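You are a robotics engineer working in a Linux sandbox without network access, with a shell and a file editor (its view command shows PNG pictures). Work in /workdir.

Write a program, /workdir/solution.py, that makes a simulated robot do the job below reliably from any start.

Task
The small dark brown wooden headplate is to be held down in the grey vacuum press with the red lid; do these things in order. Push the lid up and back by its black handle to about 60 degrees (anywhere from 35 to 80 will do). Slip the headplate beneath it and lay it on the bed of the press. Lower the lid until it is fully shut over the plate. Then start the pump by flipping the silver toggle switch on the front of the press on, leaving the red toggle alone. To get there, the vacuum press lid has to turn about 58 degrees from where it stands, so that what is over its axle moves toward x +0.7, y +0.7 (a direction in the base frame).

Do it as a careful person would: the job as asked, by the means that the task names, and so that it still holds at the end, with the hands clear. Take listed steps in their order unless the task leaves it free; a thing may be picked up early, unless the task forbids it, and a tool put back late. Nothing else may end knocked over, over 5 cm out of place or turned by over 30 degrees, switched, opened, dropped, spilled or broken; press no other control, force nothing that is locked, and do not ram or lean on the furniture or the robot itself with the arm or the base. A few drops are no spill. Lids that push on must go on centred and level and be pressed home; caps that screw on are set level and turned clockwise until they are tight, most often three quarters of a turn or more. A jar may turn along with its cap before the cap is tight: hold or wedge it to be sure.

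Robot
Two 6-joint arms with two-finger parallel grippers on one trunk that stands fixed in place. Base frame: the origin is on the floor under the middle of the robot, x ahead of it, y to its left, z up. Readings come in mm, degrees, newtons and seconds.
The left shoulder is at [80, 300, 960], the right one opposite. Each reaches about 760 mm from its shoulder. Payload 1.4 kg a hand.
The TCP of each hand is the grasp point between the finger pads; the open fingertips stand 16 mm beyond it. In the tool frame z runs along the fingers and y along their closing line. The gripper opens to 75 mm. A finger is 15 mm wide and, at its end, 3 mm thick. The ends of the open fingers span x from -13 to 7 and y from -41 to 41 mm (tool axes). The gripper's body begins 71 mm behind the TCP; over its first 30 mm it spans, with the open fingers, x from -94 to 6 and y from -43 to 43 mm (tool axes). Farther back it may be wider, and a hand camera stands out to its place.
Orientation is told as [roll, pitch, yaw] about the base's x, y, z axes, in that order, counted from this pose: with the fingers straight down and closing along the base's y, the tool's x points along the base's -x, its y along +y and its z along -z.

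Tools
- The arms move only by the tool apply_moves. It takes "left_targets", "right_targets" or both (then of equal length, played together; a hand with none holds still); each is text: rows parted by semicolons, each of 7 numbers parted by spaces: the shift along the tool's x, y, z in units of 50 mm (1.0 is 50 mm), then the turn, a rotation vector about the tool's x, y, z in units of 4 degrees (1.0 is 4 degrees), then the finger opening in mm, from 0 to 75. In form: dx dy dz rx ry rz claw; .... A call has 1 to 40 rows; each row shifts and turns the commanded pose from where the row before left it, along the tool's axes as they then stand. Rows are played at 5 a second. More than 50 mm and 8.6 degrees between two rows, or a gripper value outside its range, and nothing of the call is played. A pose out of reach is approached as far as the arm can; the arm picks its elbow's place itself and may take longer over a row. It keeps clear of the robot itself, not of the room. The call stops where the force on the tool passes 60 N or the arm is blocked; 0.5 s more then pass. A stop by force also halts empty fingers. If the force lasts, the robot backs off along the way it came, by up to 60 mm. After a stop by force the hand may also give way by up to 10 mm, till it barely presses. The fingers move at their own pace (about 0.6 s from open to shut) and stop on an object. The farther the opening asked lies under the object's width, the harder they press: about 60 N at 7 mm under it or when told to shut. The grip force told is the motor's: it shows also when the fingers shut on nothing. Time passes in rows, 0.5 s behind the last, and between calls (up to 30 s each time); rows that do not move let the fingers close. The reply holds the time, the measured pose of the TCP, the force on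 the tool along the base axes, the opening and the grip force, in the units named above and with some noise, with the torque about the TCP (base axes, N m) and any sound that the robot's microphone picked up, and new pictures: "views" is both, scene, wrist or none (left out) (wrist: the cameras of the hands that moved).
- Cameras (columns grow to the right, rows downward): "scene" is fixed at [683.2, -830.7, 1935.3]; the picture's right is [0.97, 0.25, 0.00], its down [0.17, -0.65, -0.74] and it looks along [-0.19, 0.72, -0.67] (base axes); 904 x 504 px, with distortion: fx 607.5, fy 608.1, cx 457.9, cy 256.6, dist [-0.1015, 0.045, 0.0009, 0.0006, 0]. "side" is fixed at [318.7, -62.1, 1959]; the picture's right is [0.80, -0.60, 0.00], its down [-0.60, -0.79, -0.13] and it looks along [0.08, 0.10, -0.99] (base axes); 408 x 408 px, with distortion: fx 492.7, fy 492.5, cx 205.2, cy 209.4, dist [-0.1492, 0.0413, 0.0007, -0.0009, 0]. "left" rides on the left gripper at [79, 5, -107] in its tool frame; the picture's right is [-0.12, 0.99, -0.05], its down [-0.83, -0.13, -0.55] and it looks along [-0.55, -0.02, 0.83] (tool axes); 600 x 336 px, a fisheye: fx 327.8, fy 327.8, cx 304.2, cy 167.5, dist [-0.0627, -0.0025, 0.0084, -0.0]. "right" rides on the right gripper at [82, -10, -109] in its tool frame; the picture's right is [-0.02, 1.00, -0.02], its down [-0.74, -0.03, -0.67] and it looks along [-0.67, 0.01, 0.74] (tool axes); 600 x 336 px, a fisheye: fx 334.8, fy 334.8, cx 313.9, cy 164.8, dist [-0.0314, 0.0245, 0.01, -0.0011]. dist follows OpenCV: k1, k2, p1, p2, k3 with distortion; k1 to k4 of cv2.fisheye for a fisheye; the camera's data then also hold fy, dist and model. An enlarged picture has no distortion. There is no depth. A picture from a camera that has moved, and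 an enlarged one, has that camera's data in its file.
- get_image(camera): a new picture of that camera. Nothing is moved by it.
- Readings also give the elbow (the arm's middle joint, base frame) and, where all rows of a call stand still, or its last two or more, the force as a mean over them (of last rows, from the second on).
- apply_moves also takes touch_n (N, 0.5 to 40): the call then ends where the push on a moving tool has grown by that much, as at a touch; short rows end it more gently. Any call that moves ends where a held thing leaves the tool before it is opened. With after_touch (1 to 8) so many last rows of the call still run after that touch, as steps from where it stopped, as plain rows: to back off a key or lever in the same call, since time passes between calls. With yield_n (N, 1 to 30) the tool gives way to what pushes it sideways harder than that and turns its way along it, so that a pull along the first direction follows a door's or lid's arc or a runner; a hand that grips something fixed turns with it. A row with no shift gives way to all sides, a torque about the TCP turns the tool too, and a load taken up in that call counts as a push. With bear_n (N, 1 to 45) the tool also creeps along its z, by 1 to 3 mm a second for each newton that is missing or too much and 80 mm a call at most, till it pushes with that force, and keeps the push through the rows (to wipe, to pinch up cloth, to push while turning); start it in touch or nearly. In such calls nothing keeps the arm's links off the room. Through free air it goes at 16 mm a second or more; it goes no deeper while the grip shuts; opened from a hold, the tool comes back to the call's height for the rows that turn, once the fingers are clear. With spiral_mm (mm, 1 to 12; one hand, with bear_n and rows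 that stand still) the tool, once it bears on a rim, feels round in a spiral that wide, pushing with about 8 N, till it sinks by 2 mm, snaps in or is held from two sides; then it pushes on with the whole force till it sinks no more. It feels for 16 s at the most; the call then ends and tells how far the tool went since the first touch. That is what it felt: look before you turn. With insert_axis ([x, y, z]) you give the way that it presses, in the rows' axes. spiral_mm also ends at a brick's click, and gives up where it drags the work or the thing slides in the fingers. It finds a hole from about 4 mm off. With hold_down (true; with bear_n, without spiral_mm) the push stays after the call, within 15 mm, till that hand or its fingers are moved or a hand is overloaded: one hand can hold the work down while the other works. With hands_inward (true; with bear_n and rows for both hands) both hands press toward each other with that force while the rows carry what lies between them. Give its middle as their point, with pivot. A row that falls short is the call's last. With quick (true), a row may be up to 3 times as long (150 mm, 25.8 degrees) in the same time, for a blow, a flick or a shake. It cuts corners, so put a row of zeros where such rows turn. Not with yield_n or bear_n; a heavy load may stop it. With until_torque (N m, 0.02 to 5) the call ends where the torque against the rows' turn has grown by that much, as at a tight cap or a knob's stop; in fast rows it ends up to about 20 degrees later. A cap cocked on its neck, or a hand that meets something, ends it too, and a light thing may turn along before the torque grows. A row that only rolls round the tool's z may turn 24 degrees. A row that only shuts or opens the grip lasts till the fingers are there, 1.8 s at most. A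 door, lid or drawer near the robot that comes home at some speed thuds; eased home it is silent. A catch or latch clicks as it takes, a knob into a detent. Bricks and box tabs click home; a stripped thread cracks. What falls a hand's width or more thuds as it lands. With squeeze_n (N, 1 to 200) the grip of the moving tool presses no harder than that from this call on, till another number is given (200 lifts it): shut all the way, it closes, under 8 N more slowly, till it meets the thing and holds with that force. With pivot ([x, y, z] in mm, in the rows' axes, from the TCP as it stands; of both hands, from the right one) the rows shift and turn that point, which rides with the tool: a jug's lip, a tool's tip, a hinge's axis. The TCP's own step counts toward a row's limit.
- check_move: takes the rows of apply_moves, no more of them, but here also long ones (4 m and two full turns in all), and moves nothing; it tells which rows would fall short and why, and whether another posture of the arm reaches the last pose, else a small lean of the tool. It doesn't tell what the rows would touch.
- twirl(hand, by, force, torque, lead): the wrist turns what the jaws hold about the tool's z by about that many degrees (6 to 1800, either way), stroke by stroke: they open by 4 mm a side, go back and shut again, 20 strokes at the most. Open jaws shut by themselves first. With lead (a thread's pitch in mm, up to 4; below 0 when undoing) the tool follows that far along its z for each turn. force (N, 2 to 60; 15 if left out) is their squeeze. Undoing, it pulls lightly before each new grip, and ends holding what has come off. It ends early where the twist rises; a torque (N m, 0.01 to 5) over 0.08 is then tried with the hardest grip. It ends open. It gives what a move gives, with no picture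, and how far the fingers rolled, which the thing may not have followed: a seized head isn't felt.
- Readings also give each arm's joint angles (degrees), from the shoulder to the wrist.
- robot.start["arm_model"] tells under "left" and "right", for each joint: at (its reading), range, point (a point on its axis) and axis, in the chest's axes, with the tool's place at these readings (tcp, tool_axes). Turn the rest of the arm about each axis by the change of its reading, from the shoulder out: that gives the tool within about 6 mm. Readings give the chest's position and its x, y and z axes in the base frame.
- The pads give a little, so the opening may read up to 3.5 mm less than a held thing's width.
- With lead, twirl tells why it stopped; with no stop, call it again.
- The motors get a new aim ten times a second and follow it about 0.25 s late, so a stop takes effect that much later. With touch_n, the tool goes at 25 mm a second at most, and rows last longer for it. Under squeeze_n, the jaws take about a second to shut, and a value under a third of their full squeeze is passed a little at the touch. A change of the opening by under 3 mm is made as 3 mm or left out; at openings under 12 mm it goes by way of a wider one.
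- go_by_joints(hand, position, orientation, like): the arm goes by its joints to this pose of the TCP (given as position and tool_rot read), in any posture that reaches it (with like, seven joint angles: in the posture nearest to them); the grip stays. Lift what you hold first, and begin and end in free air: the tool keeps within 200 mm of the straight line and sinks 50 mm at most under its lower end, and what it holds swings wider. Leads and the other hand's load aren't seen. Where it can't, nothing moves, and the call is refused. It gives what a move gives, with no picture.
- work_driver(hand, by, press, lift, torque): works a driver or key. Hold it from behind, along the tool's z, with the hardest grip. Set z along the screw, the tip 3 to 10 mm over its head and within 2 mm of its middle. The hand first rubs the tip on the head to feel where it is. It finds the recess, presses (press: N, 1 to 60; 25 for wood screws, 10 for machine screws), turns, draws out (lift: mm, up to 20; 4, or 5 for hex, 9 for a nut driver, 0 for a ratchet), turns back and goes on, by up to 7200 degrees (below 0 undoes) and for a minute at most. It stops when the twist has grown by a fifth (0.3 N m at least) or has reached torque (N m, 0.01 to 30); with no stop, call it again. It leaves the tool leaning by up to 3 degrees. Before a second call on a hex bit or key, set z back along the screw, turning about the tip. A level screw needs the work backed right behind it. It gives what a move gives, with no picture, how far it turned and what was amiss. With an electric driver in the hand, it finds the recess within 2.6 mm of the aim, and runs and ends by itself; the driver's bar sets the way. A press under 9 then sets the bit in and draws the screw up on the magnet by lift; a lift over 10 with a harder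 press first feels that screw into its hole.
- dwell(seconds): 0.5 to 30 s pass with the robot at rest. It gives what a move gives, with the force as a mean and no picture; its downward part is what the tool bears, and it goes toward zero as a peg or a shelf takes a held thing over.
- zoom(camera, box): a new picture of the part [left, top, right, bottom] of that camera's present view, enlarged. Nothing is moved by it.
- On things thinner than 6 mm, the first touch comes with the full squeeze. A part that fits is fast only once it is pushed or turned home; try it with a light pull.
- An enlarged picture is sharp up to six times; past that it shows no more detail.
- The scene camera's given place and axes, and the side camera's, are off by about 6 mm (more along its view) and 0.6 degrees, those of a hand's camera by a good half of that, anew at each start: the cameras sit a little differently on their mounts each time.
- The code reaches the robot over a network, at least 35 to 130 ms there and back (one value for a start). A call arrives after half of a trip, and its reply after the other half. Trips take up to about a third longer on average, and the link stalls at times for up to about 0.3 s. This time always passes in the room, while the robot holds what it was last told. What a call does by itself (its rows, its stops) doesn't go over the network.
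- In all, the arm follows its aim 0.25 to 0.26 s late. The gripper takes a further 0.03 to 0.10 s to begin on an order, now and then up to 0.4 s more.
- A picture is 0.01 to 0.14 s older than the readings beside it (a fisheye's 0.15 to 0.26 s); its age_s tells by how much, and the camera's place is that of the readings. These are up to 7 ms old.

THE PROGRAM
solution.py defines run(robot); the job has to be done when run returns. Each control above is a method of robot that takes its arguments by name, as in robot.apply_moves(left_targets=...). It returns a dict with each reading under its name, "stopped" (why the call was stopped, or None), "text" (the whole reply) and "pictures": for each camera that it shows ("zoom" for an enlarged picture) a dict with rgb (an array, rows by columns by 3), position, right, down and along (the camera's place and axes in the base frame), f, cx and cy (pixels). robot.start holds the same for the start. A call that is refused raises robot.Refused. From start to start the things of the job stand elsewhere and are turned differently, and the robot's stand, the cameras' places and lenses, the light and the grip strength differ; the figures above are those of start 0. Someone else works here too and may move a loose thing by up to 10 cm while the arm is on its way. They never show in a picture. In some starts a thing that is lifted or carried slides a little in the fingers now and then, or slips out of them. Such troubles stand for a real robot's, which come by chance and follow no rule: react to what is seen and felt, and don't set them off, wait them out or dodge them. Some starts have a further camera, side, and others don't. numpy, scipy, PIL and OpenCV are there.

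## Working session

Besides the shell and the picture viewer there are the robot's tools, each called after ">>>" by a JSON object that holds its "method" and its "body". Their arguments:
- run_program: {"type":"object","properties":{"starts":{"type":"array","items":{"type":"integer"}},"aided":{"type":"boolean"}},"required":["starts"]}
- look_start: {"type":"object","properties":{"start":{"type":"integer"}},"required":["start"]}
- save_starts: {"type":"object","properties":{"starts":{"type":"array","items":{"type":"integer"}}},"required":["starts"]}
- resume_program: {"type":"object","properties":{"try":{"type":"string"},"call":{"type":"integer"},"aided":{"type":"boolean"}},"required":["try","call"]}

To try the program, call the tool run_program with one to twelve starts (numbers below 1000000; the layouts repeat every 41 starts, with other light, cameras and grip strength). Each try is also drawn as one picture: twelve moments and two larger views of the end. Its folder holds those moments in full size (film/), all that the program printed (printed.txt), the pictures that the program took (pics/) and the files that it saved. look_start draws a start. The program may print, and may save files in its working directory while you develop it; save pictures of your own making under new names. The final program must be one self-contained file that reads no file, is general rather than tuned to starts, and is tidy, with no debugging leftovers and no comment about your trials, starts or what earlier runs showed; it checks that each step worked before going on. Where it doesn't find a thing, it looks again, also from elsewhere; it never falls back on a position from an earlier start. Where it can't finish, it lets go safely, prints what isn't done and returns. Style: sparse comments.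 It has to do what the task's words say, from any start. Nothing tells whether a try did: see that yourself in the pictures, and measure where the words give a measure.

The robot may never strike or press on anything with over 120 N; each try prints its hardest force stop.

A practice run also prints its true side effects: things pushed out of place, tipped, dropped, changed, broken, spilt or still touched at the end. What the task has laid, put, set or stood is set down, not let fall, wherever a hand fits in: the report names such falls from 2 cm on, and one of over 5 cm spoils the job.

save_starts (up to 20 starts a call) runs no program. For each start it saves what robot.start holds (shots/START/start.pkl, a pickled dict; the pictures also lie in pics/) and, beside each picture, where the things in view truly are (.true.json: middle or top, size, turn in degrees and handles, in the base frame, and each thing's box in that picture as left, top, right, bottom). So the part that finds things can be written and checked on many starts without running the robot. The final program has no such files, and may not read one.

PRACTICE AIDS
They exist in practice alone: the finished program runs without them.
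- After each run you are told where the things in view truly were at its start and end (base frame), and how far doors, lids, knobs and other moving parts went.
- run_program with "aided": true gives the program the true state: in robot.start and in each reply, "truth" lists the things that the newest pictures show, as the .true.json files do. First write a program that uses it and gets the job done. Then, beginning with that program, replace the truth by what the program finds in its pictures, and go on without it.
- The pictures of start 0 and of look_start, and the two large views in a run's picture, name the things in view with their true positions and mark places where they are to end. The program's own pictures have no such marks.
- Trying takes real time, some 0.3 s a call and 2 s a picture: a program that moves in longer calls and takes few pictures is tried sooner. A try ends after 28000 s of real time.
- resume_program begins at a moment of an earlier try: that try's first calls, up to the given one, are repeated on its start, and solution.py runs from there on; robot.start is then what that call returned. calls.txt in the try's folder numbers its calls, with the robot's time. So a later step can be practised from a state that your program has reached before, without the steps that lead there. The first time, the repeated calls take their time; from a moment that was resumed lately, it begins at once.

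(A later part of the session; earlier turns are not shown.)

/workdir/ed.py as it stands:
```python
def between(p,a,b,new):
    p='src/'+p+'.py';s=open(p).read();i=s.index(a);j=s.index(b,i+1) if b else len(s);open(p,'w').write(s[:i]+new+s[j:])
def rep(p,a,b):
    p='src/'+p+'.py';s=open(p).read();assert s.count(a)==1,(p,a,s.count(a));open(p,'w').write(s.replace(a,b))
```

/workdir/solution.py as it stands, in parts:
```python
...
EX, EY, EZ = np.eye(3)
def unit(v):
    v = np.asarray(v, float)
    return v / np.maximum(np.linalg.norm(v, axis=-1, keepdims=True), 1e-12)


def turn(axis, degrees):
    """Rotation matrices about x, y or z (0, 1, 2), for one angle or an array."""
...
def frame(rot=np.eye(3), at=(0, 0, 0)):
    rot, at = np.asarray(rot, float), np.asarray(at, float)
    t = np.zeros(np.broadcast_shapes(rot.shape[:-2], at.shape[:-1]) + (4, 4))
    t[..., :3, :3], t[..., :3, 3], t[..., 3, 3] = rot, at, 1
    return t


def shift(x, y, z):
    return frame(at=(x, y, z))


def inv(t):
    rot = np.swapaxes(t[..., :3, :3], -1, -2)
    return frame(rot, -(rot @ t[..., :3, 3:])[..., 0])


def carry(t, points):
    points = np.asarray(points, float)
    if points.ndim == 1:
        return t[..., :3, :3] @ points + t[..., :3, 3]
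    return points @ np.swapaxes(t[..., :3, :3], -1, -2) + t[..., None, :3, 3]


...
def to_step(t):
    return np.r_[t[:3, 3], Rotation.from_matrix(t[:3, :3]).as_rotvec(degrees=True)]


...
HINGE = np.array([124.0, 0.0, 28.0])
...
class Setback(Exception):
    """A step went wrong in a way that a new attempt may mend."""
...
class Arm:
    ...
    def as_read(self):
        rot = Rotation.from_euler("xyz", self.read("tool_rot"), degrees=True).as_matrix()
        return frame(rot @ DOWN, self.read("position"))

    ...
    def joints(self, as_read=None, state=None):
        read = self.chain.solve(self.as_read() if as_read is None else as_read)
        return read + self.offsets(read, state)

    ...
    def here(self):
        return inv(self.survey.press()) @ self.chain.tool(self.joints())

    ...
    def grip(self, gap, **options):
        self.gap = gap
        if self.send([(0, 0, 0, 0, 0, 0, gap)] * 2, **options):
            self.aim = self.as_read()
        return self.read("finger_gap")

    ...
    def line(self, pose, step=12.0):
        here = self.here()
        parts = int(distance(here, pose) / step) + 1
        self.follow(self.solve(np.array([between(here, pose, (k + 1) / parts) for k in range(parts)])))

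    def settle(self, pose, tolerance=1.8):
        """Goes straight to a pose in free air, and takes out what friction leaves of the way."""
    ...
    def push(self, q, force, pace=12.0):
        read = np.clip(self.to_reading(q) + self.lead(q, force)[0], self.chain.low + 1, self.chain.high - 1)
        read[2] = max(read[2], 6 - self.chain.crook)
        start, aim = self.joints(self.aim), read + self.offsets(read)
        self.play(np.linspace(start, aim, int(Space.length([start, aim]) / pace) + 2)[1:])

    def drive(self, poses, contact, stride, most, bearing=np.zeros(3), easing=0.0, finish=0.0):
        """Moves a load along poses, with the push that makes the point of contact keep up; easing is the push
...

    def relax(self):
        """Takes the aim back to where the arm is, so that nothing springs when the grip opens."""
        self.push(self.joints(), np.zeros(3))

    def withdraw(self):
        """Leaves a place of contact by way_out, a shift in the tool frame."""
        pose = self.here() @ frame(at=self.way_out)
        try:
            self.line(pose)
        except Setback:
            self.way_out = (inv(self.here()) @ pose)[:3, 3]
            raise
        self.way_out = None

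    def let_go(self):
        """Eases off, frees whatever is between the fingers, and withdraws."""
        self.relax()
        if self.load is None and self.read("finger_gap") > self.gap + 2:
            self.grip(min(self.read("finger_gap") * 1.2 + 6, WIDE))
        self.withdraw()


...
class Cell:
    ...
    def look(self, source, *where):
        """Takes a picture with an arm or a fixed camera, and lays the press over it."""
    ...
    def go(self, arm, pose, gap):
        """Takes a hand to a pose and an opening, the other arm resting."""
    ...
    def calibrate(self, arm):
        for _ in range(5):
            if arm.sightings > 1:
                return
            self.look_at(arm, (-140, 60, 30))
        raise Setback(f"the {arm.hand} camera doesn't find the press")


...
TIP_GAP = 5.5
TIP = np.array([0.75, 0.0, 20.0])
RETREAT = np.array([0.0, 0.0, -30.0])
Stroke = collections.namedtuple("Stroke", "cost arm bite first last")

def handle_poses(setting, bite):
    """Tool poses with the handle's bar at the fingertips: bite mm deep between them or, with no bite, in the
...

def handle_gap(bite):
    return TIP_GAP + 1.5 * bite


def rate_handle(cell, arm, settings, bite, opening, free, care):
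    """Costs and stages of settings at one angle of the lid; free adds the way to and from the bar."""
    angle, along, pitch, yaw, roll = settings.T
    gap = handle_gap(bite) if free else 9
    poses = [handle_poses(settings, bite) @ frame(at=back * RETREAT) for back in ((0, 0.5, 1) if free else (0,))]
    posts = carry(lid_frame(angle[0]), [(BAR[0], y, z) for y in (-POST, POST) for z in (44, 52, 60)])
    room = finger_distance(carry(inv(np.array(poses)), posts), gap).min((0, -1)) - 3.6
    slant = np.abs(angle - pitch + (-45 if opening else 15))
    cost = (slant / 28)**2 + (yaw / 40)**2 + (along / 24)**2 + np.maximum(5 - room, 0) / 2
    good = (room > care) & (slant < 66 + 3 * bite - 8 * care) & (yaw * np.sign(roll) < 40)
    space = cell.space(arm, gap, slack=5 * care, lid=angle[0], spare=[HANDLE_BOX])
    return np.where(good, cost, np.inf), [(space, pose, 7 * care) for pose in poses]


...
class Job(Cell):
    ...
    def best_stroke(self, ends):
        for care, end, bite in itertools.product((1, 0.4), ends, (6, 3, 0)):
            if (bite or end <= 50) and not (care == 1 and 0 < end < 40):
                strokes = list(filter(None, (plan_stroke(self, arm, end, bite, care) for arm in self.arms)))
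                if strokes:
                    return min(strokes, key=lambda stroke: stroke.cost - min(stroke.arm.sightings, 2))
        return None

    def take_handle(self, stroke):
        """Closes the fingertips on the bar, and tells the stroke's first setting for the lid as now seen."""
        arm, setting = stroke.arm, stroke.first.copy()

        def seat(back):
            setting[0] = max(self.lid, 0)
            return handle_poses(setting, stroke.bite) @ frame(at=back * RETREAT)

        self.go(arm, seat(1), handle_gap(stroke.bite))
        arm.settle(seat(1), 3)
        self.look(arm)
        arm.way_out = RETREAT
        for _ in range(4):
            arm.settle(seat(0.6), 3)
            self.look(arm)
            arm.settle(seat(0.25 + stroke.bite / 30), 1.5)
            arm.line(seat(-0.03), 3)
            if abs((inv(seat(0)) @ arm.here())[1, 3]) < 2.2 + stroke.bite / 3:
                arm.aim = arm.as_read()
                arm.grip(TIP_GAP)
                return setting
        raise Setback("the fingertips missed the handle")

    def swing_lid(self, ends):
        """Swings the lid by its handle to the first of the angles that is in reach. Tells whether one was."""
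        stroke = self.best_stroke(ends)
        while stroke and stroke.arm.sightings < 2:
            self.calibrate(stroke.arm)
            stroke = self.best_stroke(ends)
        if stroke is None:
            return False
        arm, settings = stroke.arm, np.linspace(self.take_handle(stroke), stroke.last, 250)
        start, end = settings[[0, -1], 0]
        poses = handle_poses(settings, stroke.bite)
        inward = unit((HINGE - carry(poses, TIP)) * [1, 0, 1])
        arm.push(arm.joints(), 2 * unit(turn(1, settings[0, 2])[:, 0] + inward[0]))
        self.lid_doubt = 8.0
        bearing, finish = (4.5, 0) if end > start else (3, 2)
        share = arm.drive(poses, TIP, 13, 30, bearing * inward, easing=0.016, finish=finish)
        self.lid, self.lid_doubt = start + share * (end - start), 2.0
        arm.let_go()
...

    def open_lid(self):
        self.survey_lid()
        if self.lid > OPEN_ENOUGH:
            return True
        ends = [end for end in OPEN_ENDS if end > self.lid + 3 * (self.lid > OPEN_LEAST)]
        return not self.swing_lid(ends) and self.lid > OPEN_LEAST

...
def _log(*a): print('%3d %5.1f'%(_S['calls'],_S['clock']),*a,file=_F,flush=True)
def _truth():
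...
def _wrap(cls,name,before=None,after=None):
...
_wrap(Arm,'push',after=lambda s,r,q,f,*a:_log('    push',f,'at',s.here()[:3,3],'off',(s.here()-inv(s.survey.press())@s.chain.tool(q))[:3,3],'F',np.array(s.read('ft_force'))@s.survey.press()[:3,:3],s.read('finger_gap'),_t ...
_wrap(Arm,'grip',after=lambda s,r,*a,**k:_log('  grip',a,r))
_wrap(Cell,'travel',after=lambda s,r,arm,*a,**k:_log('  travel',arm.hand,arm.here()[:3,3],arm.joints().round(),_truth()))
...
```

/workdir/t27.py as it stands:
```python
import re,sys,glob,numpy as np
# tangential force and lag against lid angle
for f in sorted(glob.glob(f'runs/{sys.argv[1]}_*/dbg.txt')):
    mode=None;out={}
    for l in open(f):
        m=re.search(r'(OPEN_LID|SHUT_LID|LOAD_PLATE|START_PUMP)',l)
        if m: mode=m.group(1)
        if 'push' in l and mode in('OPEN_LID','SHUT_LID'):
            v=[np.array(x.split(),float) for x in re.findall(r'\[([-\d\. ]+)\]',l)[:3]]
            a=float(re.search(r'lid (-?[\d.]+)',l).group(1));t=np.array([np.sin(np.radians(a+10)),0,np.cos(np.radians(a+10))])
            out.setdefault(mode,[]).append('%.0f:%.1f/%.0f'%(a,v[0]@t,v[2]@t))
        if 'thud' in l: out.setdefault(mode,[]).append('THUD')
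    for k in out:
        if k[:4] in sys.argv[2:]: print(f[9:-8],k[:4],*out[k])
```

>>> {"method": "run_program", "body": {"starts": [8,4,17,28,20,23], "aided": true}}

```text
start 8: the program ran to its end; ended at 258 s after 168 calls; force stops 0; side effects: none; picture: runs/018_start8/film.png
truly, at the start (base frame, mm): vacuum press lid middle [808.0, 291.0, 1004.0], turned to -0.0 degrees (shut 0.0, open 95.0); walnut headplate middle [690.0, 562.0, 866.0], turned 115.0 degrees; vacuum press bed top [809.0, 293.0, 973.0], turned -44.0 degrees; vacuum press pump switch middle [613.0, 277.0, 904.0], turned to -0.0 degrees (shut 0.0, open 50.0); vacuum press vent valve middle [670.0, 221.0, 904.0], turned to -0.0 degrees (shut 0.0, open 50.0); vacuum press diaphragm middle [809.0, 293.0, 998.0], slid to -0.0 (shut 0.0, open 20.0)
truly, at the end (base frame, mm): vacuum press lid middle [808.0, 291.0, 1004.0], turned to -0.0 degrees (shut 0.0, open 95.0); walnut headplate middle [690.0, 562.0, 866.0], turned 115.0 degrees; vacuum press bed top [809.0, 293.0, 973.0], turned -44.0 degrees; vacuum press pump switch middle [613.0, 277.0, 904.0], turned to -0.0 degrees (shut 0.0, open 50.0)
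truly, parts that move: vacuum press lid turns from 0 (shut) to 95 (open) degrees: -0 at the start, -0 to 40.4 on the way, -0 at the end; vacuum press pump switch turns from 0 (shut) to 50 (open) degrees: -0 at the start, -0 to -0 on the way, -0 at the end; vacuum press vent valve turns from 0 (shut) to 50 (open) degrees: -0 at the start, -0 to -0 on the way, -0 at the end; vacuum press diaphragm slides from 0 (shut) to 20 (open) mm: -0 at the start, -0 to -0 on the way, -0 at the end
Not done: the headplate is out of reach.

start 4: the program ran to its end; ended at 487 s after 249 calls; force stops 0; side effects: none; picture: runs/018_start4/film.png
truly, at the start (base frame, mm): vacuum press lid middle [768.0, 1.0, 1001.0], turned to -0.0 degrees (shut 0.0, open 95.0); walnut headplate middle [668.0, 274.0, 863.0], turned -62.0 degrees; vacuum press bed top [770.0, 2.0, 970.0], turned -51.0 degrees; vacuum press pump switch middle [573.0, 10.0, 901.0], turned to -0.0 degrees (shut 0.0, open 50.0); vacuum press vent valve middle [624.0, -52.0, 901.0], turned to -0.0 degrees (shut 0.0, open 50.0)
truly, at the end (base frame, mm): vacuum press lid middle [768.0, 1.0, 1001.0], turned to 0.0 degrees (shut 0.0, open 95.0); walnut headplate middle [713.0, 47.0, 977.0], turned 39.0 degrees; vacuum press bed top [770.0, 2.0, 970.0], turned -51.0 degrees; vacuum press pump switch middle [573.0, 10.0, 915.0], turned to 50.0 degrees (shut 0.0, open 50.0)
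truly, parts that move: vacuum press lid turns from 0 (shut) to 95 (open) degrees: -0 at the start, -0 to 39.6 on the way, 0 at the end; vacuum press pump switch turns from 0 (shut) to 50 (open) degrees: -0 at the start, -0 to 50 on the way, 50 at the end; vacuum press vent valve turns from 0 (shut) to 50 (open) degrees: -0 at the start, -0 to -0 on the way, -0 at the end; vacuum press diaphragm slides from 0 (shut) to 20 (open) mm: -0 at the start, -0 to -0 on the way, -0 at the end
Done: the headplate is in the shut press and the pump is on.

start 17: the program ran to its end; ended at 473 s after 270 calls; force stops 0; side effects: none; picture: runs/018_start17/film.png
truly, at the start (base frame, mm): vacuum press lid middle [607.0, -342.0, 1006.0], turned to -0.0 degrees (shut 0.0, open 95.0); walnut headplate middle [615.0, -66.0, 868.0], turned -113.0 degrees; vacuum press bed top [608.0, -342.0, 975.0], turned -92.0 degrees; vacuum press pump switch middle [465.0, -207.0, 906.0], turned to -0.0 degrees (shut 0.0, open 50.0); vacuum press vent valve middle [462.0, -287.0, 906.0], turned to -0.0 degrees (shut 0.0, open 50.0); vacuum press diaphragm middle [608.0, -342.0, 1000.0], slid to -0.0 (shut 0.0, open 20.0)
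truly, at the end (base frame, mm): vacuum press lid middle [607.0, -342.0, 1006.0], turned to 0.0 degrees (shut 0.0, open 95.0); walnut headplate middle [611.0, -343.0, 982.0], turned 179.0 degrees; vacuum press bed top [608.0, -342.0, 975.0], turned -92.0 degrees; vacuum press pump switch middle [465.0, -207.0, 920.0], turned to 50.0 degrees (shut 0.0, open 50.0); vacuum press vent valve middle [462.0, -287.0, 906.0], turned to -0.0 degrees (shut 0.0, open 50.0); vacuum press diaphragm middle [608.0, -342.0, 991.0], slid to 8.5 (shut 0.0, open 20.0)
truly, parts that move: vacuum press lid turns from 0 (shut) to 95 (open) degrees: -0 at the start, -0 to 56.5 on the way, 0 at the end; vacuum press pump switch turns from 0 (shut) to 50 (open) degrees: -0 at the start, -0 to 50 on the way, 50 at the end; vacuum press vent valve turns from 0 (shut) to 50 (open) degrees: -0 at the start, -0 to -0 on the way, -0 at the end; vacuum press diaphragm slides from 0 (shut) to 20 (open) mm: -0 at the start, -0 to 8.5 on the way, 8.5 at the end
Done: the headplate is in the shut press and the pump is on.

start 28: the program ran to its end; ended at 558 s after 309 calls; force stops 0; side effects: none; picture: runs/018_start28/film.png
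truly, at the start (base frame, mm): vacuum press lid middle [647.0, -356.0, 1001.0], turned to -0.0 degrees (shut 0.0, open 95.0); walnut headplate middle [742.0, -69.0, 863.0], turned -124.0 degrees; vacuum press bed top [649.0, -356.0, 970.0], turned -91.0 degrees; vacuum press pump switch middle [504.0, -223.0, 900.0], turned to -0.0 degrees (shut 0.0, open 50.0); vacuum press vent valve middle [502.0, -303.0, 900.0], turned to -0.0 degrees (shut 0.0, open 50.0); vacuum press diaphragm middle [649.0, -356.0, 994.0], slid to -0.0 (shut 0.0, open 20.0)
truly, at the end (base frame, mm): vacuum press lid middle [647.0, -356.0, 1001.0], turned to 0.0 degrees (shut 0.0, open 95.0); walnut headplate middle [657.0, -356.0, 977.0], turned 179.0 degrees; vacuum press bed top [649.0, -356.0, 970.0], turned -91.0 degrees; vacuum press pump switch middle [504.0, -223.0, 915.0], turned to 50.0 degrees (shut 0.0, open 50.0); vacuum press vent valve middle [502.0, -303.0, 900.0], turned to -0.0 degrees (shut 0.0, open 50.0); vacuum press diaphragm middle [649.0, -356.0, 985.0], slid to 8.8 (shut 0.0, open 20.0)
truly, parts that move: vacuum press lid turns from 0 (shut) to 95 (open) degrees: -0 at the start, -0 to 54.1 on the way, 0 at the end; vacuum press pump switch turns from 0 (shut) to 50 (open) degrees: -0 at the start, -0 to 50 on the way, 50 at the end; vacuum press vent valve turns from 0 (shut) to 50 (open) degrees: -0 at the start, -0 to -0 on the way, -0 at the end; vacuum press diaphragm slides from 0 (shut) to 20 (open) mm: -0 at the start, -0 to 8.8 on the way, 8.8 at the end
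Done: the headplate is in the shut press and the pump is on.

start 20: the program ran to its end; ended at 317 s after 182 calls; force stops 0; side effects: none; picture: runs/018_start20/film.png
truly, at the start (base frame, mm): vacuum press lid middle [726.0, -267.0, 1000.0], turned to -0.0 degrees (shut 0.0, open 95.0); walnut headplate middle [627.0, 20.0, 862.0], turned 12.0 degrees; vacuum press bed top [728.0, -267.0, 969.0], turned -86.0 degrees; vacuum press pump switch middle [571.0, -148.0, 900.0], turned to -0.0 degrees (shut 0.0, open 50.0); vacuum press vent valve middle [577.0, -228.0, 900.0], turned to -0.0 degrees (shut 0.0, open 50.0); vacuum press diaphragm middle [728.0, -267.0, 994.0], slid to -0.0 (shut 0.0, open 20.0)
truly, at the end (base frame, mm): vacuum press lid middle [726.0, -267.0, 1000.0], turned to 0.0 degrees (shut 0.0, open 95.0); walnut headplate middle [733.0, -270.0, 976.0], turned 4.0 degrees; vacuum press bed top [728.0, -267.0, 969.0], turned -86.0 degrees; vacuum press pump switch middle [571.0, -148.0, 915.0], turned to 50.0 degrees (shut 0.0, open 50.0); vacuum press vent valve middle [577.0, -228.0, 900.0], turned to -0.0 degrees (shut 0.0, open 50.0)
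truly, parts that move: vacuum press lid turns from 0 (shut) to 95 (open) degrees: -0 at the start, -0 to 49.7 on the way, 0 at the end; vacuum press pump switch turns from 0 (shut) to 50 (open) degrees: -0 at the start, -0 to 50 on the way, 50 at the end; vacuum press vent valve turns from 0 (shut) to 50 (open) degrees: -0 at the start, -0 to -0 on the way, -0 at the end; vacuum press diaphragm slides from 0 (shut) to 20 (open) mm: -0 at the start, -0 to 8.5 on the way, 8.5 at the end
Done: the headplate is in the shut press and the pump is on.

start 23: the program ran to its end; ended at 430 s after 245 calls; force stops 0; side effects: none; picture: runs/018_start23/film.png
truly, at the start (base frame, mm): vacuum press lid middle [694.0, -200.0, 1009.0], turned to -0.0 degrees (shut 0.0, open 95.0); walnut headplate middle [677.0, 112.0, 871.0], turned 14.0 degrees; vacuum press bed top [696.0, -200.0, 978.0], turned -84.0 degrees; vacuum press pump switch middle [534.0, -87.0, 908.0], turned to -0.0 degrees (shut 0.0, open 50.0); vacuum press vent valve middle [543.0, -167.0, 908.0], turned to -0.0 degrees (shut 0.0, open 50.0)
truly, at the end (base frame, mm): vacuum press lid middle [694.0, -200.0, 1009.0], turned to 0.0 degrees (shut 0.0, open 95.0); walnut headplate middle [683.0, -203.0, 985.0], turned 7.0 degrees; vacuum press bed top [696.0, -200.0, 978.0], turned -84.0 degrees; vacuum press pump switch middle [534.0, -87.0, 923.0], turned to 50.0 degrees (shut 0.0, open 50.0); vacuum press vent valve middle [543.0, -167.0, 908.0], turned to -0.0 degrees (shut 0.0, open 50.0)
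truly, parts that move: vacuum press lid turns from 0 (shut) to 95 (open) degrees: -0 at the start, -0 to 49.8 on the way, 0 at the end; vacuum press pump switch turns from 0 (shut) to 50 (open) degrees: -0 at the start, -0 to 50 on the way, 50 at the end; vacuum press vent valve turns from 0 (shut) to 50 (open) degrees: -0 at the start, -0 to -0 on the way, -0 at the end; vacuum press diaphragm slides from 0 (shut) to 20 (open) mm: -0 at the start, -0 to -0 on the way, -0 at the end
Done: the headplate is in the shut press and the pump is on.
```

```bash
cd /workdir; python t27.py 018 OPEN SHUT | cut -c1-600; ./lg 018 8 0 400 | grep -v "push\|settle" | head -90
```

```text
start17 OPEN -0:0.2/-0 0:-0.1/-4 0:0.5/-2 0:1.1/-1 0:1.8/-2 0:2.5/-1 0:3.4/-2 0:4.3/-1 0:4.3/-2 1:5.3/0 1:5.3/-2 1:5.4/-1 3:5.6/2 5:5.3/4 8:4.7/3 12:4.3/4 15:3.9/4 18:3.3/2 20:2.8/-1 24:2.7/-2 26:2.7/-1 29:2.7/-2 32:2.7/-1 35:2.7/-2 38:2.8/-0 42:2.6/1 45:2.2/1 48:1.9/1 51:1.8/-1 54:1.7/-1 56:1.9/0 56:1.8/1 56:0.0/0
start17 SHUT 56:0.7/0 56:0.1/2 56:-0.5/2 56:-1.0/2 56:-1.8/1 55:-2.0/1 55:-2.2/2 55:-3.0/1 55:-3.0/1 54:-3.3/2 54:-3.5/1 53:-3.6/1 51:-3.5/0 48:-3.3/1 45:-3.3/0 42:-3.2/1 39:-3.1/-0 35:-2.8/-3 33:-2.2/1 29:-2.2/-2 25:-1.7/-4 22:-1.1/-3 18:-0.7/-3 15:-0.1/-1 12:0.3/-2 8:0.7/-4 6:1.3/-2 5:1.5/0 4:1.7/-0 3:1.7/1 3:1.7/1 3:1.6/1 2:0.8/-1 -0:-2.0/-5 -0:0.0/0
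start20 OPEN -0:0.2/-0 -0:-0.1/-3 -0:0.5/-1 -0:1.1/-2 -0:1.8/-2 0:2.5/-2 0:3.3/-2 0:4.3/-2 1:5.3/1 2:5.1/-1 5:5.2/4 9:4.6/8 12:3.8/5 15:3.2/5 18:2.5/5 21:1.8/3 24:1.3/1 26:0.9/-2 29:0.9/-1 32:0.8/-1 35:0.8/1 38:0.5/-1 41:0.5/-0 44:0.4/-1 47:0.4/-1 49:0.5/-0 49:0.6/-1 50:0.7/-1 50:0.0/1
start20 SHUT 49:0.8/-1 49:0.1/3 49:-0.5/1 49:-1.1/2 49:-1.8/0 49:-1.7/3 48:-2.6/1 48:-2.8/2 48:-3.7/-0 47:-3.5/-0 45:-3.2/0 42:-3.0/1 39:-3.0/0 36:-2.9/-0 33:-2.6/0 29:-2.4/-2 26:-2.0/-1 22:-1.8/-4 18:-1.2/-5 15:-0.7/-5 12:-0.1/-3 8:0.3/-5 6:0.8/-5 5:1.2/-0 4:1.4/1 4:1.4/-0 3:1.5/1 2:1.5/-1 -0:-2.0/-8 -0:0.0/0
start23 OPEN -0:0.2/-0 -0:-0.1/-3 -0:0.5/-1 -0:1.1/-2 0:1.8/-2 0:2.5/-1 0:2.6/-2 0:3.4/-2 0:4.3/-2 1:5.4/3 3:5.1/3 6:4.8/2 9:4.4/4 12:3.9/3 15:3.4/3 19:2.9/3 22:2.4/2 24:2.0/-1 27:1.8/-1 30:1.8/-1 33:1.7/-1 36:1.8/-1 39:1.8/-1 42:1.7/-1 45:1.6/-0 48:1.5/-2 49:1.7/0 50:1.8/0 50:0.0/2
start23 SHUT 49:0.7/-0 49:0.1/2 49:-0.4/2 49:-1.1/1 49:-1.7/2 48:-2.5/0 48:-2.5/3 47:-3.3/-1 47:-3.0/3 46:-3.9/-2 46:-3.4/3 45:-4.0/1 45:-4.0/0 44:-3.9/2 42:-4.1/1 38:-4.1/0 35:-3.9/-1 32:-3.4/-1 28:-3.2/-4 24:-2.6/-2 20:-2.2/-5 16:-1.7/-9 13:-0.7/-6 10:-0.1/-4 7:0.4/-5 4:1.0/-6 4:1.6/2 2:0.7/-7 THUD -0:-2.0/-5 -0:0.0/2
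start28 OPEN -0:0.2/-0 -0:-0.1/-3 -0:0.5/-2 -0:1.1/-1 0:1.7/-2 0:2.5/-2 0:3.3/-2 0:4.3/-2 0:5.2/-1 0:5.3/-2 1:6.4/-0 1:6.3/-2 1:6.4/-2 1:7.7/-1 2:7.7/-2 2:7.7/-2 2:7.9/-2 3:9.3/1 5:9.2/4 8:8.8/7 13:8.1/10 16:7.0/8 19:6.1/7 22:5.2/3 24:4.7/0 26:4.5/-2 29:4.5/-3 32:4.5/-2 35:4.6/-1 38:4.5/-2 41:4.5/-1 44:4.5/-1 46:4.5/-2 50:4.6/-0 52:4.5/-1 54:4.8/-0 54:4.7/0 54:0.0/-0
start28 SHUT 53:0.6/-0 53:0.1/2 53:-0.5/1 53:-1.1/0 53:-1.0/3 52:-1.7/-1 52:-1.4/3 50:-2.2/-3 50:-1.6/1 49:-1.7/1 47:-1.8/1 44:-1.6/0 40:-1.6/-0 37:-1.3/-1 34:-1.0/-0 30:-0.8/-1 27:-0.5/-1 24:-0.2/-2 20:0.2/-1 17:0.4/-1 14:0.7/-1 11:1.0/1 7:1.0/-2 5:1.4/-1 4:1.7/1 3:1.6/0 3:1.7/2 2:1.6/1 2:1.5/2 2:1.4/2 2:0.6/-0 2:0.6/2 THUD -0:-0.1/7 -0:-0.7/-1 -0:-0.6/2 -0:-1.2/2 -0:-1.9/1 -0:-2.6/2 -0:-2.0/7 -0:0.0/1
start4 OPEN -0:0.3/0 -0:-0.1/-3 -0:0.5/-2 -0:1.1/-2 0:1.8/-2 0:2.5/-2 0:3.3/-1 0:4.3/-1 0:4.3/-2 1:4.3/-1 2:4.4/-0 3:4.2/-1 8:4.0/2 11:3.6/2 14:3.2/3 18:2.8/3 21:2.4/4 24:1.8/2 27:1.4/1 30:1.1/1 34:0.8/2 37:0.4/1 39:-0.0/1 39:-0.2/-0 40:0.0/1
start4 SHUT THUD 0:0.1/-0 -0:-1.0/-0 -0:0.0/3
start8 OPEN -0:0.2/-0 -0:-0.1/-3 -0:0.5/-2 -0:1.1/-2 -0:1.8/-2 0:2.5/-2 0:3.3/-2 0:4.2/-2 0:5.3/-1 0:6.4/-1 1:7.6/1 4:7.5/6 6:6.6/4 8:6.1/2 10:5.6/-1 14:5.6/1 17:5.2/1 21:4.9/2 25:4.5/4 28:3.9/2 30:3.4/-1 33:3.3/-2 36:3.4/-2 39:3.3/-2 39:3.5/-2 40:3.7/-0 40:3.7/-1 40:0.0/-1 34:0.6/-0 35:-0.0/-2 35:0.6/-1 36:1.2/1 36:1.0/-1 38:1.0/-1 39:1.0/-1 40:1.1/-0 40:0.0/0 34:0.6/0 34:-0.2/-4 34:0.5/-2 34:1.1/-2 34:1.8/-1 34:1.8/-2 34:2.6/-0 35:2.5/-2 35:2.6/-1 36:2.8/-0 38:2.7/0 39:2.6/0 39:0.0/-1 THUD -0:0.2/0 -0:-0.1/-3 -0:0.5/-1 -0:1.1/-2 -0:1.7/-2 0:2.5/-1 0:3.3/-2 0:4.3/-2 0:5.2/-2 1:6.4/3 2:6.0/-3 
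 1 0.0 look side lid -1.3/0.8 [lid -0.0 sw -0 pl [110.2 272.5 -107.] 69]
 2 0.0 look scene lid -0.0/0.4 [lid -0.0 sw -0 pl [110.2 272.5 -107.] 69]
 2 0.0 RAISE_HANDS cpu 4 [lid -0.0 sw -0 pl [110.2 272.5 -107.] 69]
 4 8.1 OPEN_LID cpu 4 [lid -0.0 sw -0 pl [110.2 272.5 -107.] 69]
 5 8.1 look side lid -0.1/0.4 [lid -0.0 sw -0 pl [110.2 272.5 -107.] 69]
 6 8.1 look scene lid -0.0/0.4 [lid -0.0 sw -0 pl [110.2 272.5 -107.] 69]
 6 8.1 stroke left [-0. 16. -8. -10. 90.] [40. 16. 12. -50. 90.] 14.5
 7 15.6 travel right [-813.9 -5.1 108.8] [-1. -30. 104. 75. -0. -1.] [lid -0.0 sw -0 pl [110.2 272.5 -107.] 69]
 8 18.4 travel left [-262.7 216.4 142.5] [-7. 16. 58. 71. -3. -8.] [lid -0.0 sw -0 pl [110.2 272.5 -107.] 69]
 10 19.5 look left lid -0.0/0.4 ('jump', ([-3.8, -1.7, 15.5]), ([-0. , -0. , -0. , -5.1, -1.3, -6.9])) [lid -0.0 sw -0 pl [110.2 272.5 -107.] 69]
 11 23.2 travel left [-273.5 100. 123.4] [-18. 26. 55. 62. -21. -74.] [lid -0.0 sw -0 pl [110.2 272.5 -107.] 69]
 13 24.3 look left lid -0.0/0.4 ('jump', ([-1.7, 2.4, 0.7]), ([-0.1, 0. , 0.1, -4.9, -1.2, -6.8])) [lid -0.0 sw -0 pl [110.2 272.5 -107.] 69]
 13 24.3 stroke left [-0. 16. -3. -20. 90.] [40. 16. 12. -50. 90.] 14.4
 14 27.6 grip (5.5,) 5.6
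 16 37.5 travel left [-150. 32.2 72.7] [-23. 52. 74. -40. -49. 94.] [lid -0.0 sw -0 pl [110.2 272.5 -107.] 69]
 19 39.4 look left lid 0.0/0.4 ('jump', ([-1.5, -0.8, 0.6]), ([-0. , 0.2, 0.1, -4.9, -1.4, -6.6])) [lid -0.0 sw -0 pl [110.2 272.5 -107.] 69]
 23 42.7 look left lid 0.0/0.4 ('jump', ([-0.4, -0.3, -0.4]), ([-0.8, 0.4, 0.2, -4.8, -1.5, -6.9])) [lid -0.0 sw -0 pl [110.2 272.5 -107.] 69]
 27 46.9 grip (5.5,) 5.6
 58 98.5 look left lid 34.7/0.4 ('jump', ([0.8, 0.2, -1.3]), ([-0.7, 0.6, 0.2, -4.7, -1.3, -7.])) [lid 34.5 sw -0 pl [110.2 272.5 -107.] 69]
 58 98.5 OPEN_LID cpu 10 [lid 34.5 sw -0 pl [110.2 272.5 -107.] 69]
 59 98.5 look side lid 34.5/0.4 [lid 34.4 sw -0 pl [110.2 272.5 -107.] 69]
 60 98.5 look scene lid 34.2/0.4 [lid 34.4 sw -0 pl [110.2 272.5 -107.] 69]
 60 98.5 stroke left [34.2 16. 12. -40. 90.] [40. 16. 12. -50. 90.] 17.3
 61 102.7 travel left [-75.3 53.4 195.9] [-10. 40. 52. 8. -16. 80.] [lid 34.4 sw -0 pl [110.2 272.5 -107.] 69]
 65 105.7 look left lid 34.9/0.4 ('jump', ([3. , 1.9, 0.5]), ([-0.1, 0.1, -0. , -4.4, -1.3, -7.5])) [lid 34.4 sw -0 pl [110.2 272.5 -107.] 69]
 69 109.8 look left lid 34.7/0.4 ('jump', ([0.7, -0.5, 0.2]), ([-0.2, 0.2, -0.1, -4.3, -1.3, -7.7])) [lid 34.4 sw -0 pl [110.2 272.5 -107.] 69]
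 72 113.4 grip (5.5,) 5.6
 84 130.8 look left lid 35.2/0.6 ('jump', ([0.1, 2.1, 3.9]), ([-0.1, 0.3, -0.2, -3.8, -1. , -8.])) [lid 33.9 sw -0 pl [110.2 272.5 -107.] 69]
 84 130.8 OPEN_LID cpu 14 [lid 33.9 sw -0 pl [110.2 272.5 -107.] 69]
 85 130.8 look side lid 34.2/0.4 [lid 33.9 sw -0 pl [110.2 272.5 -107.] 69]
 86 130.8 look scene lid 33.8/0.4 [lid 33.9 sw -0 pl [110.2 272.5 -107.] 69]
 86 130.8 stroke left [33.8 16. 12. -40. 90.] [40. 16. 12. -50. 90.] 16.8
 87 136.0 travel left [-76.7 52.7 195.7] [-10. 39. 54. 6. -17. 80.] [lid 33.9 sw -0 pl [110.2 272.5 -107.] 69]
 90 137.9 look left lid 35.3/0.4 ('jump', ([-0.5, 5.7, 0.3]), ([-0.3, -0. , 0.5, -4.3, -1.4, -7.])) [lid 33.9 sw -0 pl [110.2 272.5 -107.] 69]
 96 143.8 look left lid 34.8/0.4 ('jump', ([3.4, -2.9, 1.4]), ([-0.3, 0.5, -0.4, -3.8, -1.4, -8.1])) [lid 33.9 sw -0 pl [110.2 272.5 -107.] 69]
 99 147.3 grip (5.5,) 5.6
115 168.6 look left lid 34.1/0.6 ('jump', ([-1.7, 0.2, 3.2]), ([-0.1, 0.6, -0.4, -3.7, -0.9, -8.3])) [lid 32.3 sw -0 pl [110.2 272.5 -107.] 69]
115 168.6 OPEN_LID cpu 19 [lid 32.3 sw -0 pl [110.2 272.5 -107.] 69]
116 168.6 look side lid 33.0/0.4 [lid 32.3 sw -0 pl [110.2 272.5 -107.] 69]
117 168.6 look scene lid 32.3/0.4 [lid 32.3 sw -0 pl [110.2 272.5 -107.] 69]
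117 168.6 stroke left [32.3 16. 2. -30. 90.] [40. 16. 12. -50. 90.] 16.1
118 176.4 TEXT ['heard: thud']
118 176.4 travel left [-89.3 48.1 194.2] [-15. 42. 59. -10. -32. 88.] [lid -0.0 sw -0 pl [110.2 272.5 -107.] 69]
122 179.3 look left lid 0.6/0.4 ('jump', ([-2.4, 1.3, -1.9]), ([-0.2, 0.3, 0.1, -4.1, -1.4, -7.6])) [lid -0.0 sw -0 pl [110.2 272.5 -107.] 69]
126 184.4 look left lid 0.0/0.4 ('jump', ([-5.2, 1.9, -0.]), ([-0.1, 0.1, 0.3, -4.9, -1.4, -6.8])) [lid -0.0 sw -0 pl [110.2 272.5 -107.] 69]
132 190.4 grip (5.5,) 5.6
159 240.8 TEXT ['left hand out of reach, approached as far as the arm can: row 2 (row 2: joint 3 at its end (1 is at the shoulder); short by 5.0 mm and 0.0 degrees)']
161 241.9 look left lid 37.4/0.4 ('jump', ([0.2, -0.6, -1.8]), ([-0.1, 0.2, 0.3, -4.8, -1.2, -6.9])) [lid 37.2 sw -0 pl [110.2 272.5 -107.] 69]
161 241.9 OPEN_LID cpu 23 [lid 37.2 sw -0 pl [110.2 272.5 -107.] 69]
162 241.9 look side lid 37.5/0.4 [lid 37.1 sw -0 pl [110.2 272.5 -107.] 69]
163 241.9 look scene lid 37.4/0.4 [lid 37.1 sw -0 pl [110.2 272.5 -107.] 69]
163 241.9 stroke None
163 241.9 LOAD_PLATE cpu 25 [lid 37.1 sw -0 pl [110.2 272.5 -107.] 69]
164 241.9 look side lid 37.4/0.4 [lid 37.1 sw -0 pl [110.2 272.5 -107.] 69]
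165 241.9 look scene lid 37.3/0.4 [lid 37.1 sw -0 pl [110.2 272.5 -107.] 69]
166 254.1 TEXT ['heard: thud']
167 257.5 travel left [-382.3 407.8 115.9] [-1. -26. 99. 80. -1. -2.] [lid -0.0 sw -0 pl [110.2 272.5 -107.] 69]
168 257.5 look side lid -0.5/0.6 [lid -0.0 sw -0 pl [110.2 272.5 -107.] 69]
168 257.5 plate True (([110.6, 273.3, -107.]), 69.3) [lid -0.0 sw -0 pl [110.2 272.5 -107.] 69]
168 257.5 plan None
168 257.5 LEAVE cpu 33 [lid -0.0 sw -0 pl [110.2 272.5 -107.] 69]
168 257.5 BACK_OFF cpu 33 [lid -0.0 sw -0 pl [110.2 272.5 -107.] 69]
168 257.5 END cpu 33
```

View /workdir/runs/018_start8/film.png

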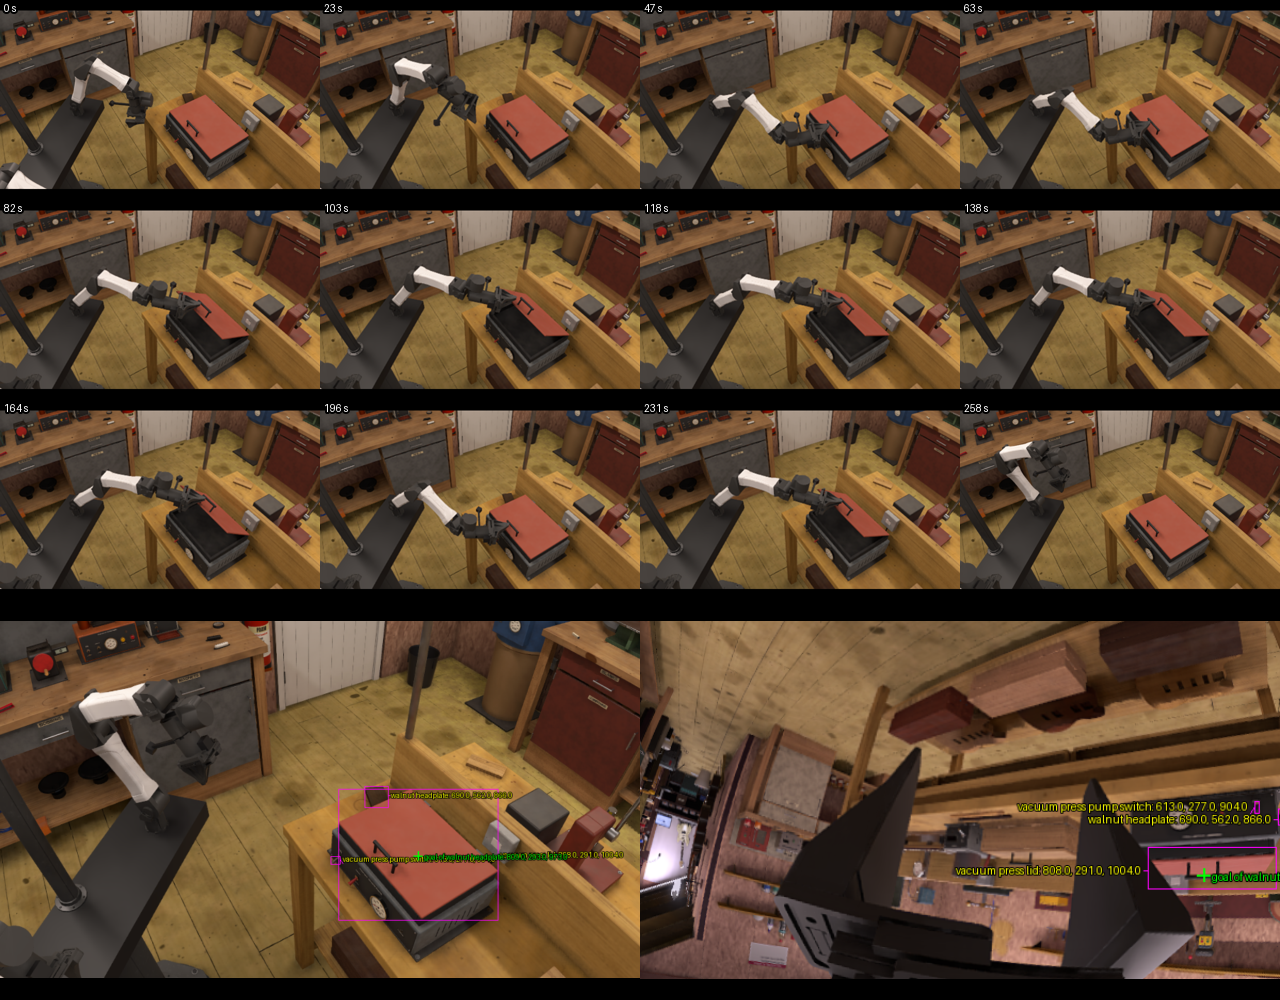

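```bash
cd /workdir && grep -o "^ *[0-9]* *[0-9.]* \|\[lid [-0-9.]*" runs/018_start4/dbg.txt | paste -s | sed 's/\t/ /g' | grep -o "[0-9]* *[0-9.]*  \[lid [-0-9.]*" | awk '{if($4!=p)printf "%s@%s:%s ",$1,$2,$4;p=$4}'; echo; ./lg 018 4 0 1000 | grep -A22 SHUT_LID | head -30;  ./lg 018 8 52 8; ./lg 018 8 153 10
```

```text
34@58.0:0.1 35@59.0:0.5 36@60.0:0.9 37@61.1:1.8 38@62.7:3.4 39@64.2:7.5 40@66.0:10.9 41@68.0:14.2 42@70.1:17.6 43@72.3:21.2 44@74.9:24.3 45@77.4:27.1 46@80.0:30.5 47@83.0:33.8 48@86.9:37.1 49@91.9:38.9 50@97.0:39.4 51@98.6:39.6 54@100.8:37.9 57@100.8:37.8 60@115.5:36.5 187@354.2:-0.0 
156 317.4 SHUT_LID cpu 62 [lid 36.5 sw -0 pl [-15.8 70.5 7.] 0]
157 317.4 look side lid 36.7/0.4 [lid 36.5 sw -0 pl [-15.8 70.5 7.] 0]
158 317.4 look scene lid 36.6/0.4 [lid 36.5 sw -0 pl [-15.8 70.5 7.] 0]
158 317.4 stroke right [36.6 16. 9. -30. 90.] [0. 16. 29. -20. 90.] 12.6
159 323.2 grip (10.0,) 9.2
161 333.5 travel right [-79.8 40.3 197.4] [25. 41. 52. 6. 16. 87.] [lid 36.5 sw -0 pl [-15.8 70.5 7.] 0]
166 337.3 settle [-75.8 40.4 200.6] miss [1. -3.4 1.4 0.3 -0.4 -0.1]
168 338.4 look right lid 36.6/0.4 ('jump', ([0.8, -0.1, 1.]), ([-0. , -0.3, 0.1, 0.7, -0.1, -4.9])) [lid 36.5 sw -0 pl [-15.8 70.5 7.] 0]
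170 340.6 settle [-65.6 34.4 198.9] miss [-0.9 -2.4 0.7 0.2 -0.1 -0.2]
172 341.6 look right lid 36.4/0.6 ('jump', ([-0.6, 3.5, 0.3]), ([-0.1, -0.3, 0.2, 0.4, -0.6, -5.2])) [lid 36.5 sw -0 pl [-15.8 70.5 7.] 0]
178 347.1 settle [-59.8 30.6 197.3] miss [0.4 -1.2 0.5 0.2 0. -0.1]
183 351.7 TEXT ['heard: thud']
185 353.2 settle [-66.2 34.4 198.3] miss [-0.3 1.3 -0.4 -0.4 0.1 -0.]
187 354.2 look right lid 0.5/0.4 ('jump', ([0.4, 0.1, -0.]), ([-0.1, -0.3, 0.2, 0.6, -0.6, -5.1])) [lid -0.0 sw -0 pl [-15.8 70.5 7.] 0]
189 358.4 settle [-126.8 30.6 74.2] miss [-0.8 0.8 -0.2 -0.2 -0.1 0.2]
193 362.5 settle [-133.2 34.4 75.2] miss [-0.1 2.9 -0.8 -0.4 -0.2 0.4]
195 363.5 look right lid -0.0/0.4 ('jump', ([-1.5, -2.4, -0.]), ([-0.1, -0.2, 0.7, 0.8, -0.3, -4.2])) [lid -0.0 sw -0 pl [-15.8 70.5 7.] 0]
199 367.1 settle [-127.1 30.6 72.3] miss [0.1 0.9 0.4 -0.1 0. 0.1]
201 369.7 grip (5.5,) 5.4
202 370.5 push [2. 0. -0.3] at [-120.3 29.9 70.6] off [1.1 2.3 -0.2] F [-19.5 4.6 0.8] 5.4 [lid 0.0 sw -0 pl [-15.8 70.5 7.] 0]
207 409.1 push [4.5 0. -1.8] at [-118.3 27. 77.] off [-2.2 4.8 0.] F [-17. 3.2 1.] 4.4 [lid -0.0 sw -0 pl [-15.8 70.5 7.] 0]
208 410.0 push [0. 0. 0.] at [-118.5 25.9 80.3] off [-0.2 -1.1 3.3] F [-7.4 3.1 -1.3] 4.8 [lid -0.0 sw -0 pl [-15.8 70.5 7.] 0]
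211 412.2 look right lid -0.0/0.4 ('jump', ([0. , 0. , -0.5]), ([-0.1, -0.2, 0.7, 0.9, -0.3, -4.1])) [lid -0.0 sw -0 pl [-15.8 70.5 7.] 0]
211 412.2 SHUT_LID cpu 65 [lid -0.0 sw -0 pl [-15.8 70.5 7.] 0]
212 412.2 look side lid -0.0/0.4 [lid -0.0 sw -0 pl [-15.8 70.5 7.] 0]
213 412.2 look scene lid -0.0/0.4 [lid -0.0 sw -0 pl [-15.8 70.5 7.] 0]
213 412.2 START_PUMP cpu 66 [lid -0.0 sw -0 pl [-15.8 70.5 7.] 0]
214 421.8 travel right [-590.1 92.6 110.1] [-0. -31. 106. 74. -1. 0.] [lid -0.0 sw -0 pl [-15.8 70.5 7.] 0]
215 424.9 grip (0,) 0.0
217 439.8 travel left [-190.3 137.1 -81.8] [-51. 66. 63. -5. -75. 51.] [lid -0.0 sw -0 pl [-15.8 70.5 7.] 0]
 52 91.4 push [5.5 0. -1.1] at [-45.7 27.7 206.3] off [-1.4 -3.1 -1.1] F [-8.4 1.9 1.2] 5.6 [lid 39.4 sw -0 pl [110.2 272.5 -107.] 69]
 53 92.7 push [5.6 -0. -1.] at [-43.4 26.8 206.9] off [0.5 -3.9 -1.] F [-10.2 2.6 1.4] 5.6 [lid 40.2 sw -0 pl [110.2 272.5 -107.] 69]
 54 94.7 push [5.6 0. -1.] at [-43.4 27.1 207.2] off [-0.9 -3.7 -1.2] F [-7.5 0.7 1.3] 5.6 [lid 40.2 sw -0 pl [110.2 272.5 -107.] 69]
 55 96.2 push [0. 0. 0.] at [-44.7 24.7 207.5] off [-1.3 -2.4 0.4] F [1.8 -3.5 2.9] 5.6 [lid 40.4 sw -0 pl [110.2 272.5 -107.] 69]
 58 98.5 look left lid 34.7/0.4 ('jump', ([0.8, 0.2, -1.3]), ([-0.7, 0.6, 0.2, -4.7, -1.3, -7.])) [lid 34.5 sw -0 pl [110.2 272.5 -107.] 69]
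 58 98.5 OPEN_LID cpu 10 [lid 34.5 sw -0 pl [110.2 272.5 -107.] 69]
 59 98.5 look side lid 34.5/0.4 [lid 34.4 sw -0 pl [110.2 272.5 -107.] 69]
 60 98.5 look scene lid 34.2/0.4 [lid 34.4 sw -0 pl [110.2 272.5 -107.] 69]
153 226.5 push [5.4 0. -0.3] at [-76.9 31.9 170.5] off [-1.2 2.6 1.1] F [-13. 9.6 -1.7] 5.6 [lid 26.1 sw -0 pl [110.2 272.5 -107.] 69]
154 228.5 push [5.2 0. -0.8] at [-69.1 32.4 181.3] off [-1.2 2.7 1.3] F [-11.6 6.1 -0.1] 5.6 [lid 29.3 sw -0 pl [110.2 272.5 -107.] 69]
155 230.9 push [5. 0. -1.3] at [-58.8 32.3 193.3] off [0.3 2.2 2.8] F [-15. 10.7 -2.9] 5.6 [lid 33.2 sw -0 pl [110.2 272.5 -107.] 69]
156 234.1 push [4.6 0. -1.8] at [-50. 32.6 203.4] off [-0.3 2.1 2.8] F [-10.9 6.2 0.6] 5.6 [lid 36.5 sw -0 pl [110.2 272.5 -107.] 69]
157 238.1 push [4.3 0. -2.2] at [-42.3 30.7 206.1] off [2.7 -0. 0.] F [-6.7 2.9 3.2] 5.6 [lid 38.9 sw -0 pl [110.2 272.5 -107.] 69]
158 239.7 push [0. 0. 0.] at [-44. 29.6 204.8] off [-1.8 -1.1 -1.3] F [-3.7 1.7 3.5] 5.6 [lid 38.9 sw -0 pl [110.2 272.5 -107.] 69]
159 240.8 TEXT ['left hand out of reach, approached as far as the arm can: row 2 (row 2: joint 3 at its end (1 is at the shoulder); short by 5.0 mm and 0.0 degrees)']
161 241.9 look left lid 37.4/0.4 ('jump', ([0.2, -0.6, -1.8]), ([-0.1, 0.2, 0.3, -4.8, -1.2, -6.9])) [lid 37.2 sw -0 pl [110.2 272.5 -107.] 69]
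161 241.9 OPEN_LID cpu 23 [lid 37.2 sw -0 pl [110.2 272.5 -107.] 69]
162 241.9 look side lid 37.5/0.4 [lid 37.1 sw -0 pl [110.2 272.5 -107.] 69]
```

```bash
cd /workdir && cat > e1.py <<'EOF'
from ed import *
rep('h_plan','''def handle_gap(bite):''','''def stand_off(poses, angle, back):
    """Poses a share of the way out from the bar. From an open lid that way also rises, clear of the lid's edge."""
    return shift(0, 0, 45 * max(back - 0.4, 0) * (angle > AJAR)) @ poses @ shift(0, 0, -30 * back)


def handle_gap(bite):''')
rep('h_plan','''RETREAT = np.array([0.0, 0.0, -30.0])
''','''AJAR = 15
''')
rep('h_plan','''[handle_poses(settings, bite) @ frame(at=back * RETREAT) for back in ((0, 0.5, 1) if free else (0,))]''','''[stand_off(handle_poses(settings, bite), angle[0], back) for back in ((0, 0.4, 1) if free else (0,))]''')
between('i_job','    def take_handle','    def open_lid','''    def take_handle(self, stroke):
        """Closes the fingertips on the bar, and tells the stroke's first setting for the lid as now seen."""
        arm, setting = stroke.arm, stroke.first.copy()

        def seat(back):
            if abs(self.lid - stroke.first[0]) > 8:
                raise Setback("the lid has moved")
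            setting[0] = max(self.lid, 0)
            return stand_off(handle_poses(setting, stroke.bite), self.lid, back)

        self.go(arm, seat(1), handle_gap(stroke.bite))
        for _ in range(4):
            for back in (1, 0.6):
                arm.settle(seat(back), 3)
                self.look(arm)
                arm.way_out = (inv(seat(0)) @ seat(1))[:3, 3]
            arm.settle(seat(0.25 + stroke.bite / 40), 1.5)
            arm.line(seat(-0.03), 3)
            if abs((inv(seat(0)) @ arm.here())[1, 3]) < 2.2 + stroke.bite / 3:
                arm.aim = arm.as_read()
                arm.grip(TIP_GAP)
                return setting
            arm.let_go(2 * (self.lid > AJAR))
        raise Setback("the fingertips missed the handle")

    def swing_lid(self, ends):
        """Swings the lid by its handle to the first of the angles that is in reach. Tells whether one was."""
        stroke = self.best_stroke(ends)
        while stroke and stroke.arm.sightings < 2:
            self.calibrate(stroke.arm)
            stroke = self.best_stroke(ends)
        if stroke is None:
            return False
        arm, settings = stroke.arm, np.linspace(self.take_handle(stroke), stroke.last, 250)
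        start, end = settings[[0, -1], 0]
        poses = handle_poses(settings, stroke.bite)
        inward = unit((HINGE - carry(poses, TIP)) * [1, 0, 1])
        arm.push(arm.joints(), 2 * unit(turn(1, settings[0, 2])[:, 0] + inward[0]))
        self.lid_doubt = 8.0
        bearing, finish = (4.5, 0) if end > start else (3, 2)
        share = arm.drive(poses, TIP, 13, 30, bearing * inward, easing=0.016, finish=finish)
        self.lid, self.lid_doubt = start + share * (end - start), 2.0
        arm.way_out = (inv(arm.here()) @ stand_off(arm.here(), self.lid, 1))[:3, 3]
        arm.let_go(2 * (self.lid > AJAR))
        self.look(arm)
        return True

''')
between('f_arm','    def relax(self)','    def withdraw','''    def relax(self, lift=0.0):
        """Takes the aim back to where the arm is, so that nothing springs when the grip opens. A lift (N) takes up
        the joints' friction, which would let the hand dip as it draws back."""
        self.push(self.joints(), lift * EZ)

''')
rep('f_arm','''    def let_go(self):
        """Eases off, frees whatever is between the fingers, and withdraws."""
        self.relax()''','''    def let_go(self, lift=0.0):
        """Eases off, frees whatever is between the fingers, and withdraws."""
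        self.relax(lift)''')
rep('z_dbg','''_wrap(Arm,'grip',''','''_wrap(Arm,'withdraw',after=lambda s,r:_log('  out',s.here()[:3,3],_truth()))
_wrap(Arm,'line',after=lambda s,r,p,*a:a and _log('  line',p[:3,3],'miss',to_step(inv(p)@s.here()),_truth()))
_wrap(Arm,'grip',''')
EOF
python e1.py && ./mk z_dbg && grep -n RETREAT solution.py
```

```text
(no output)
```

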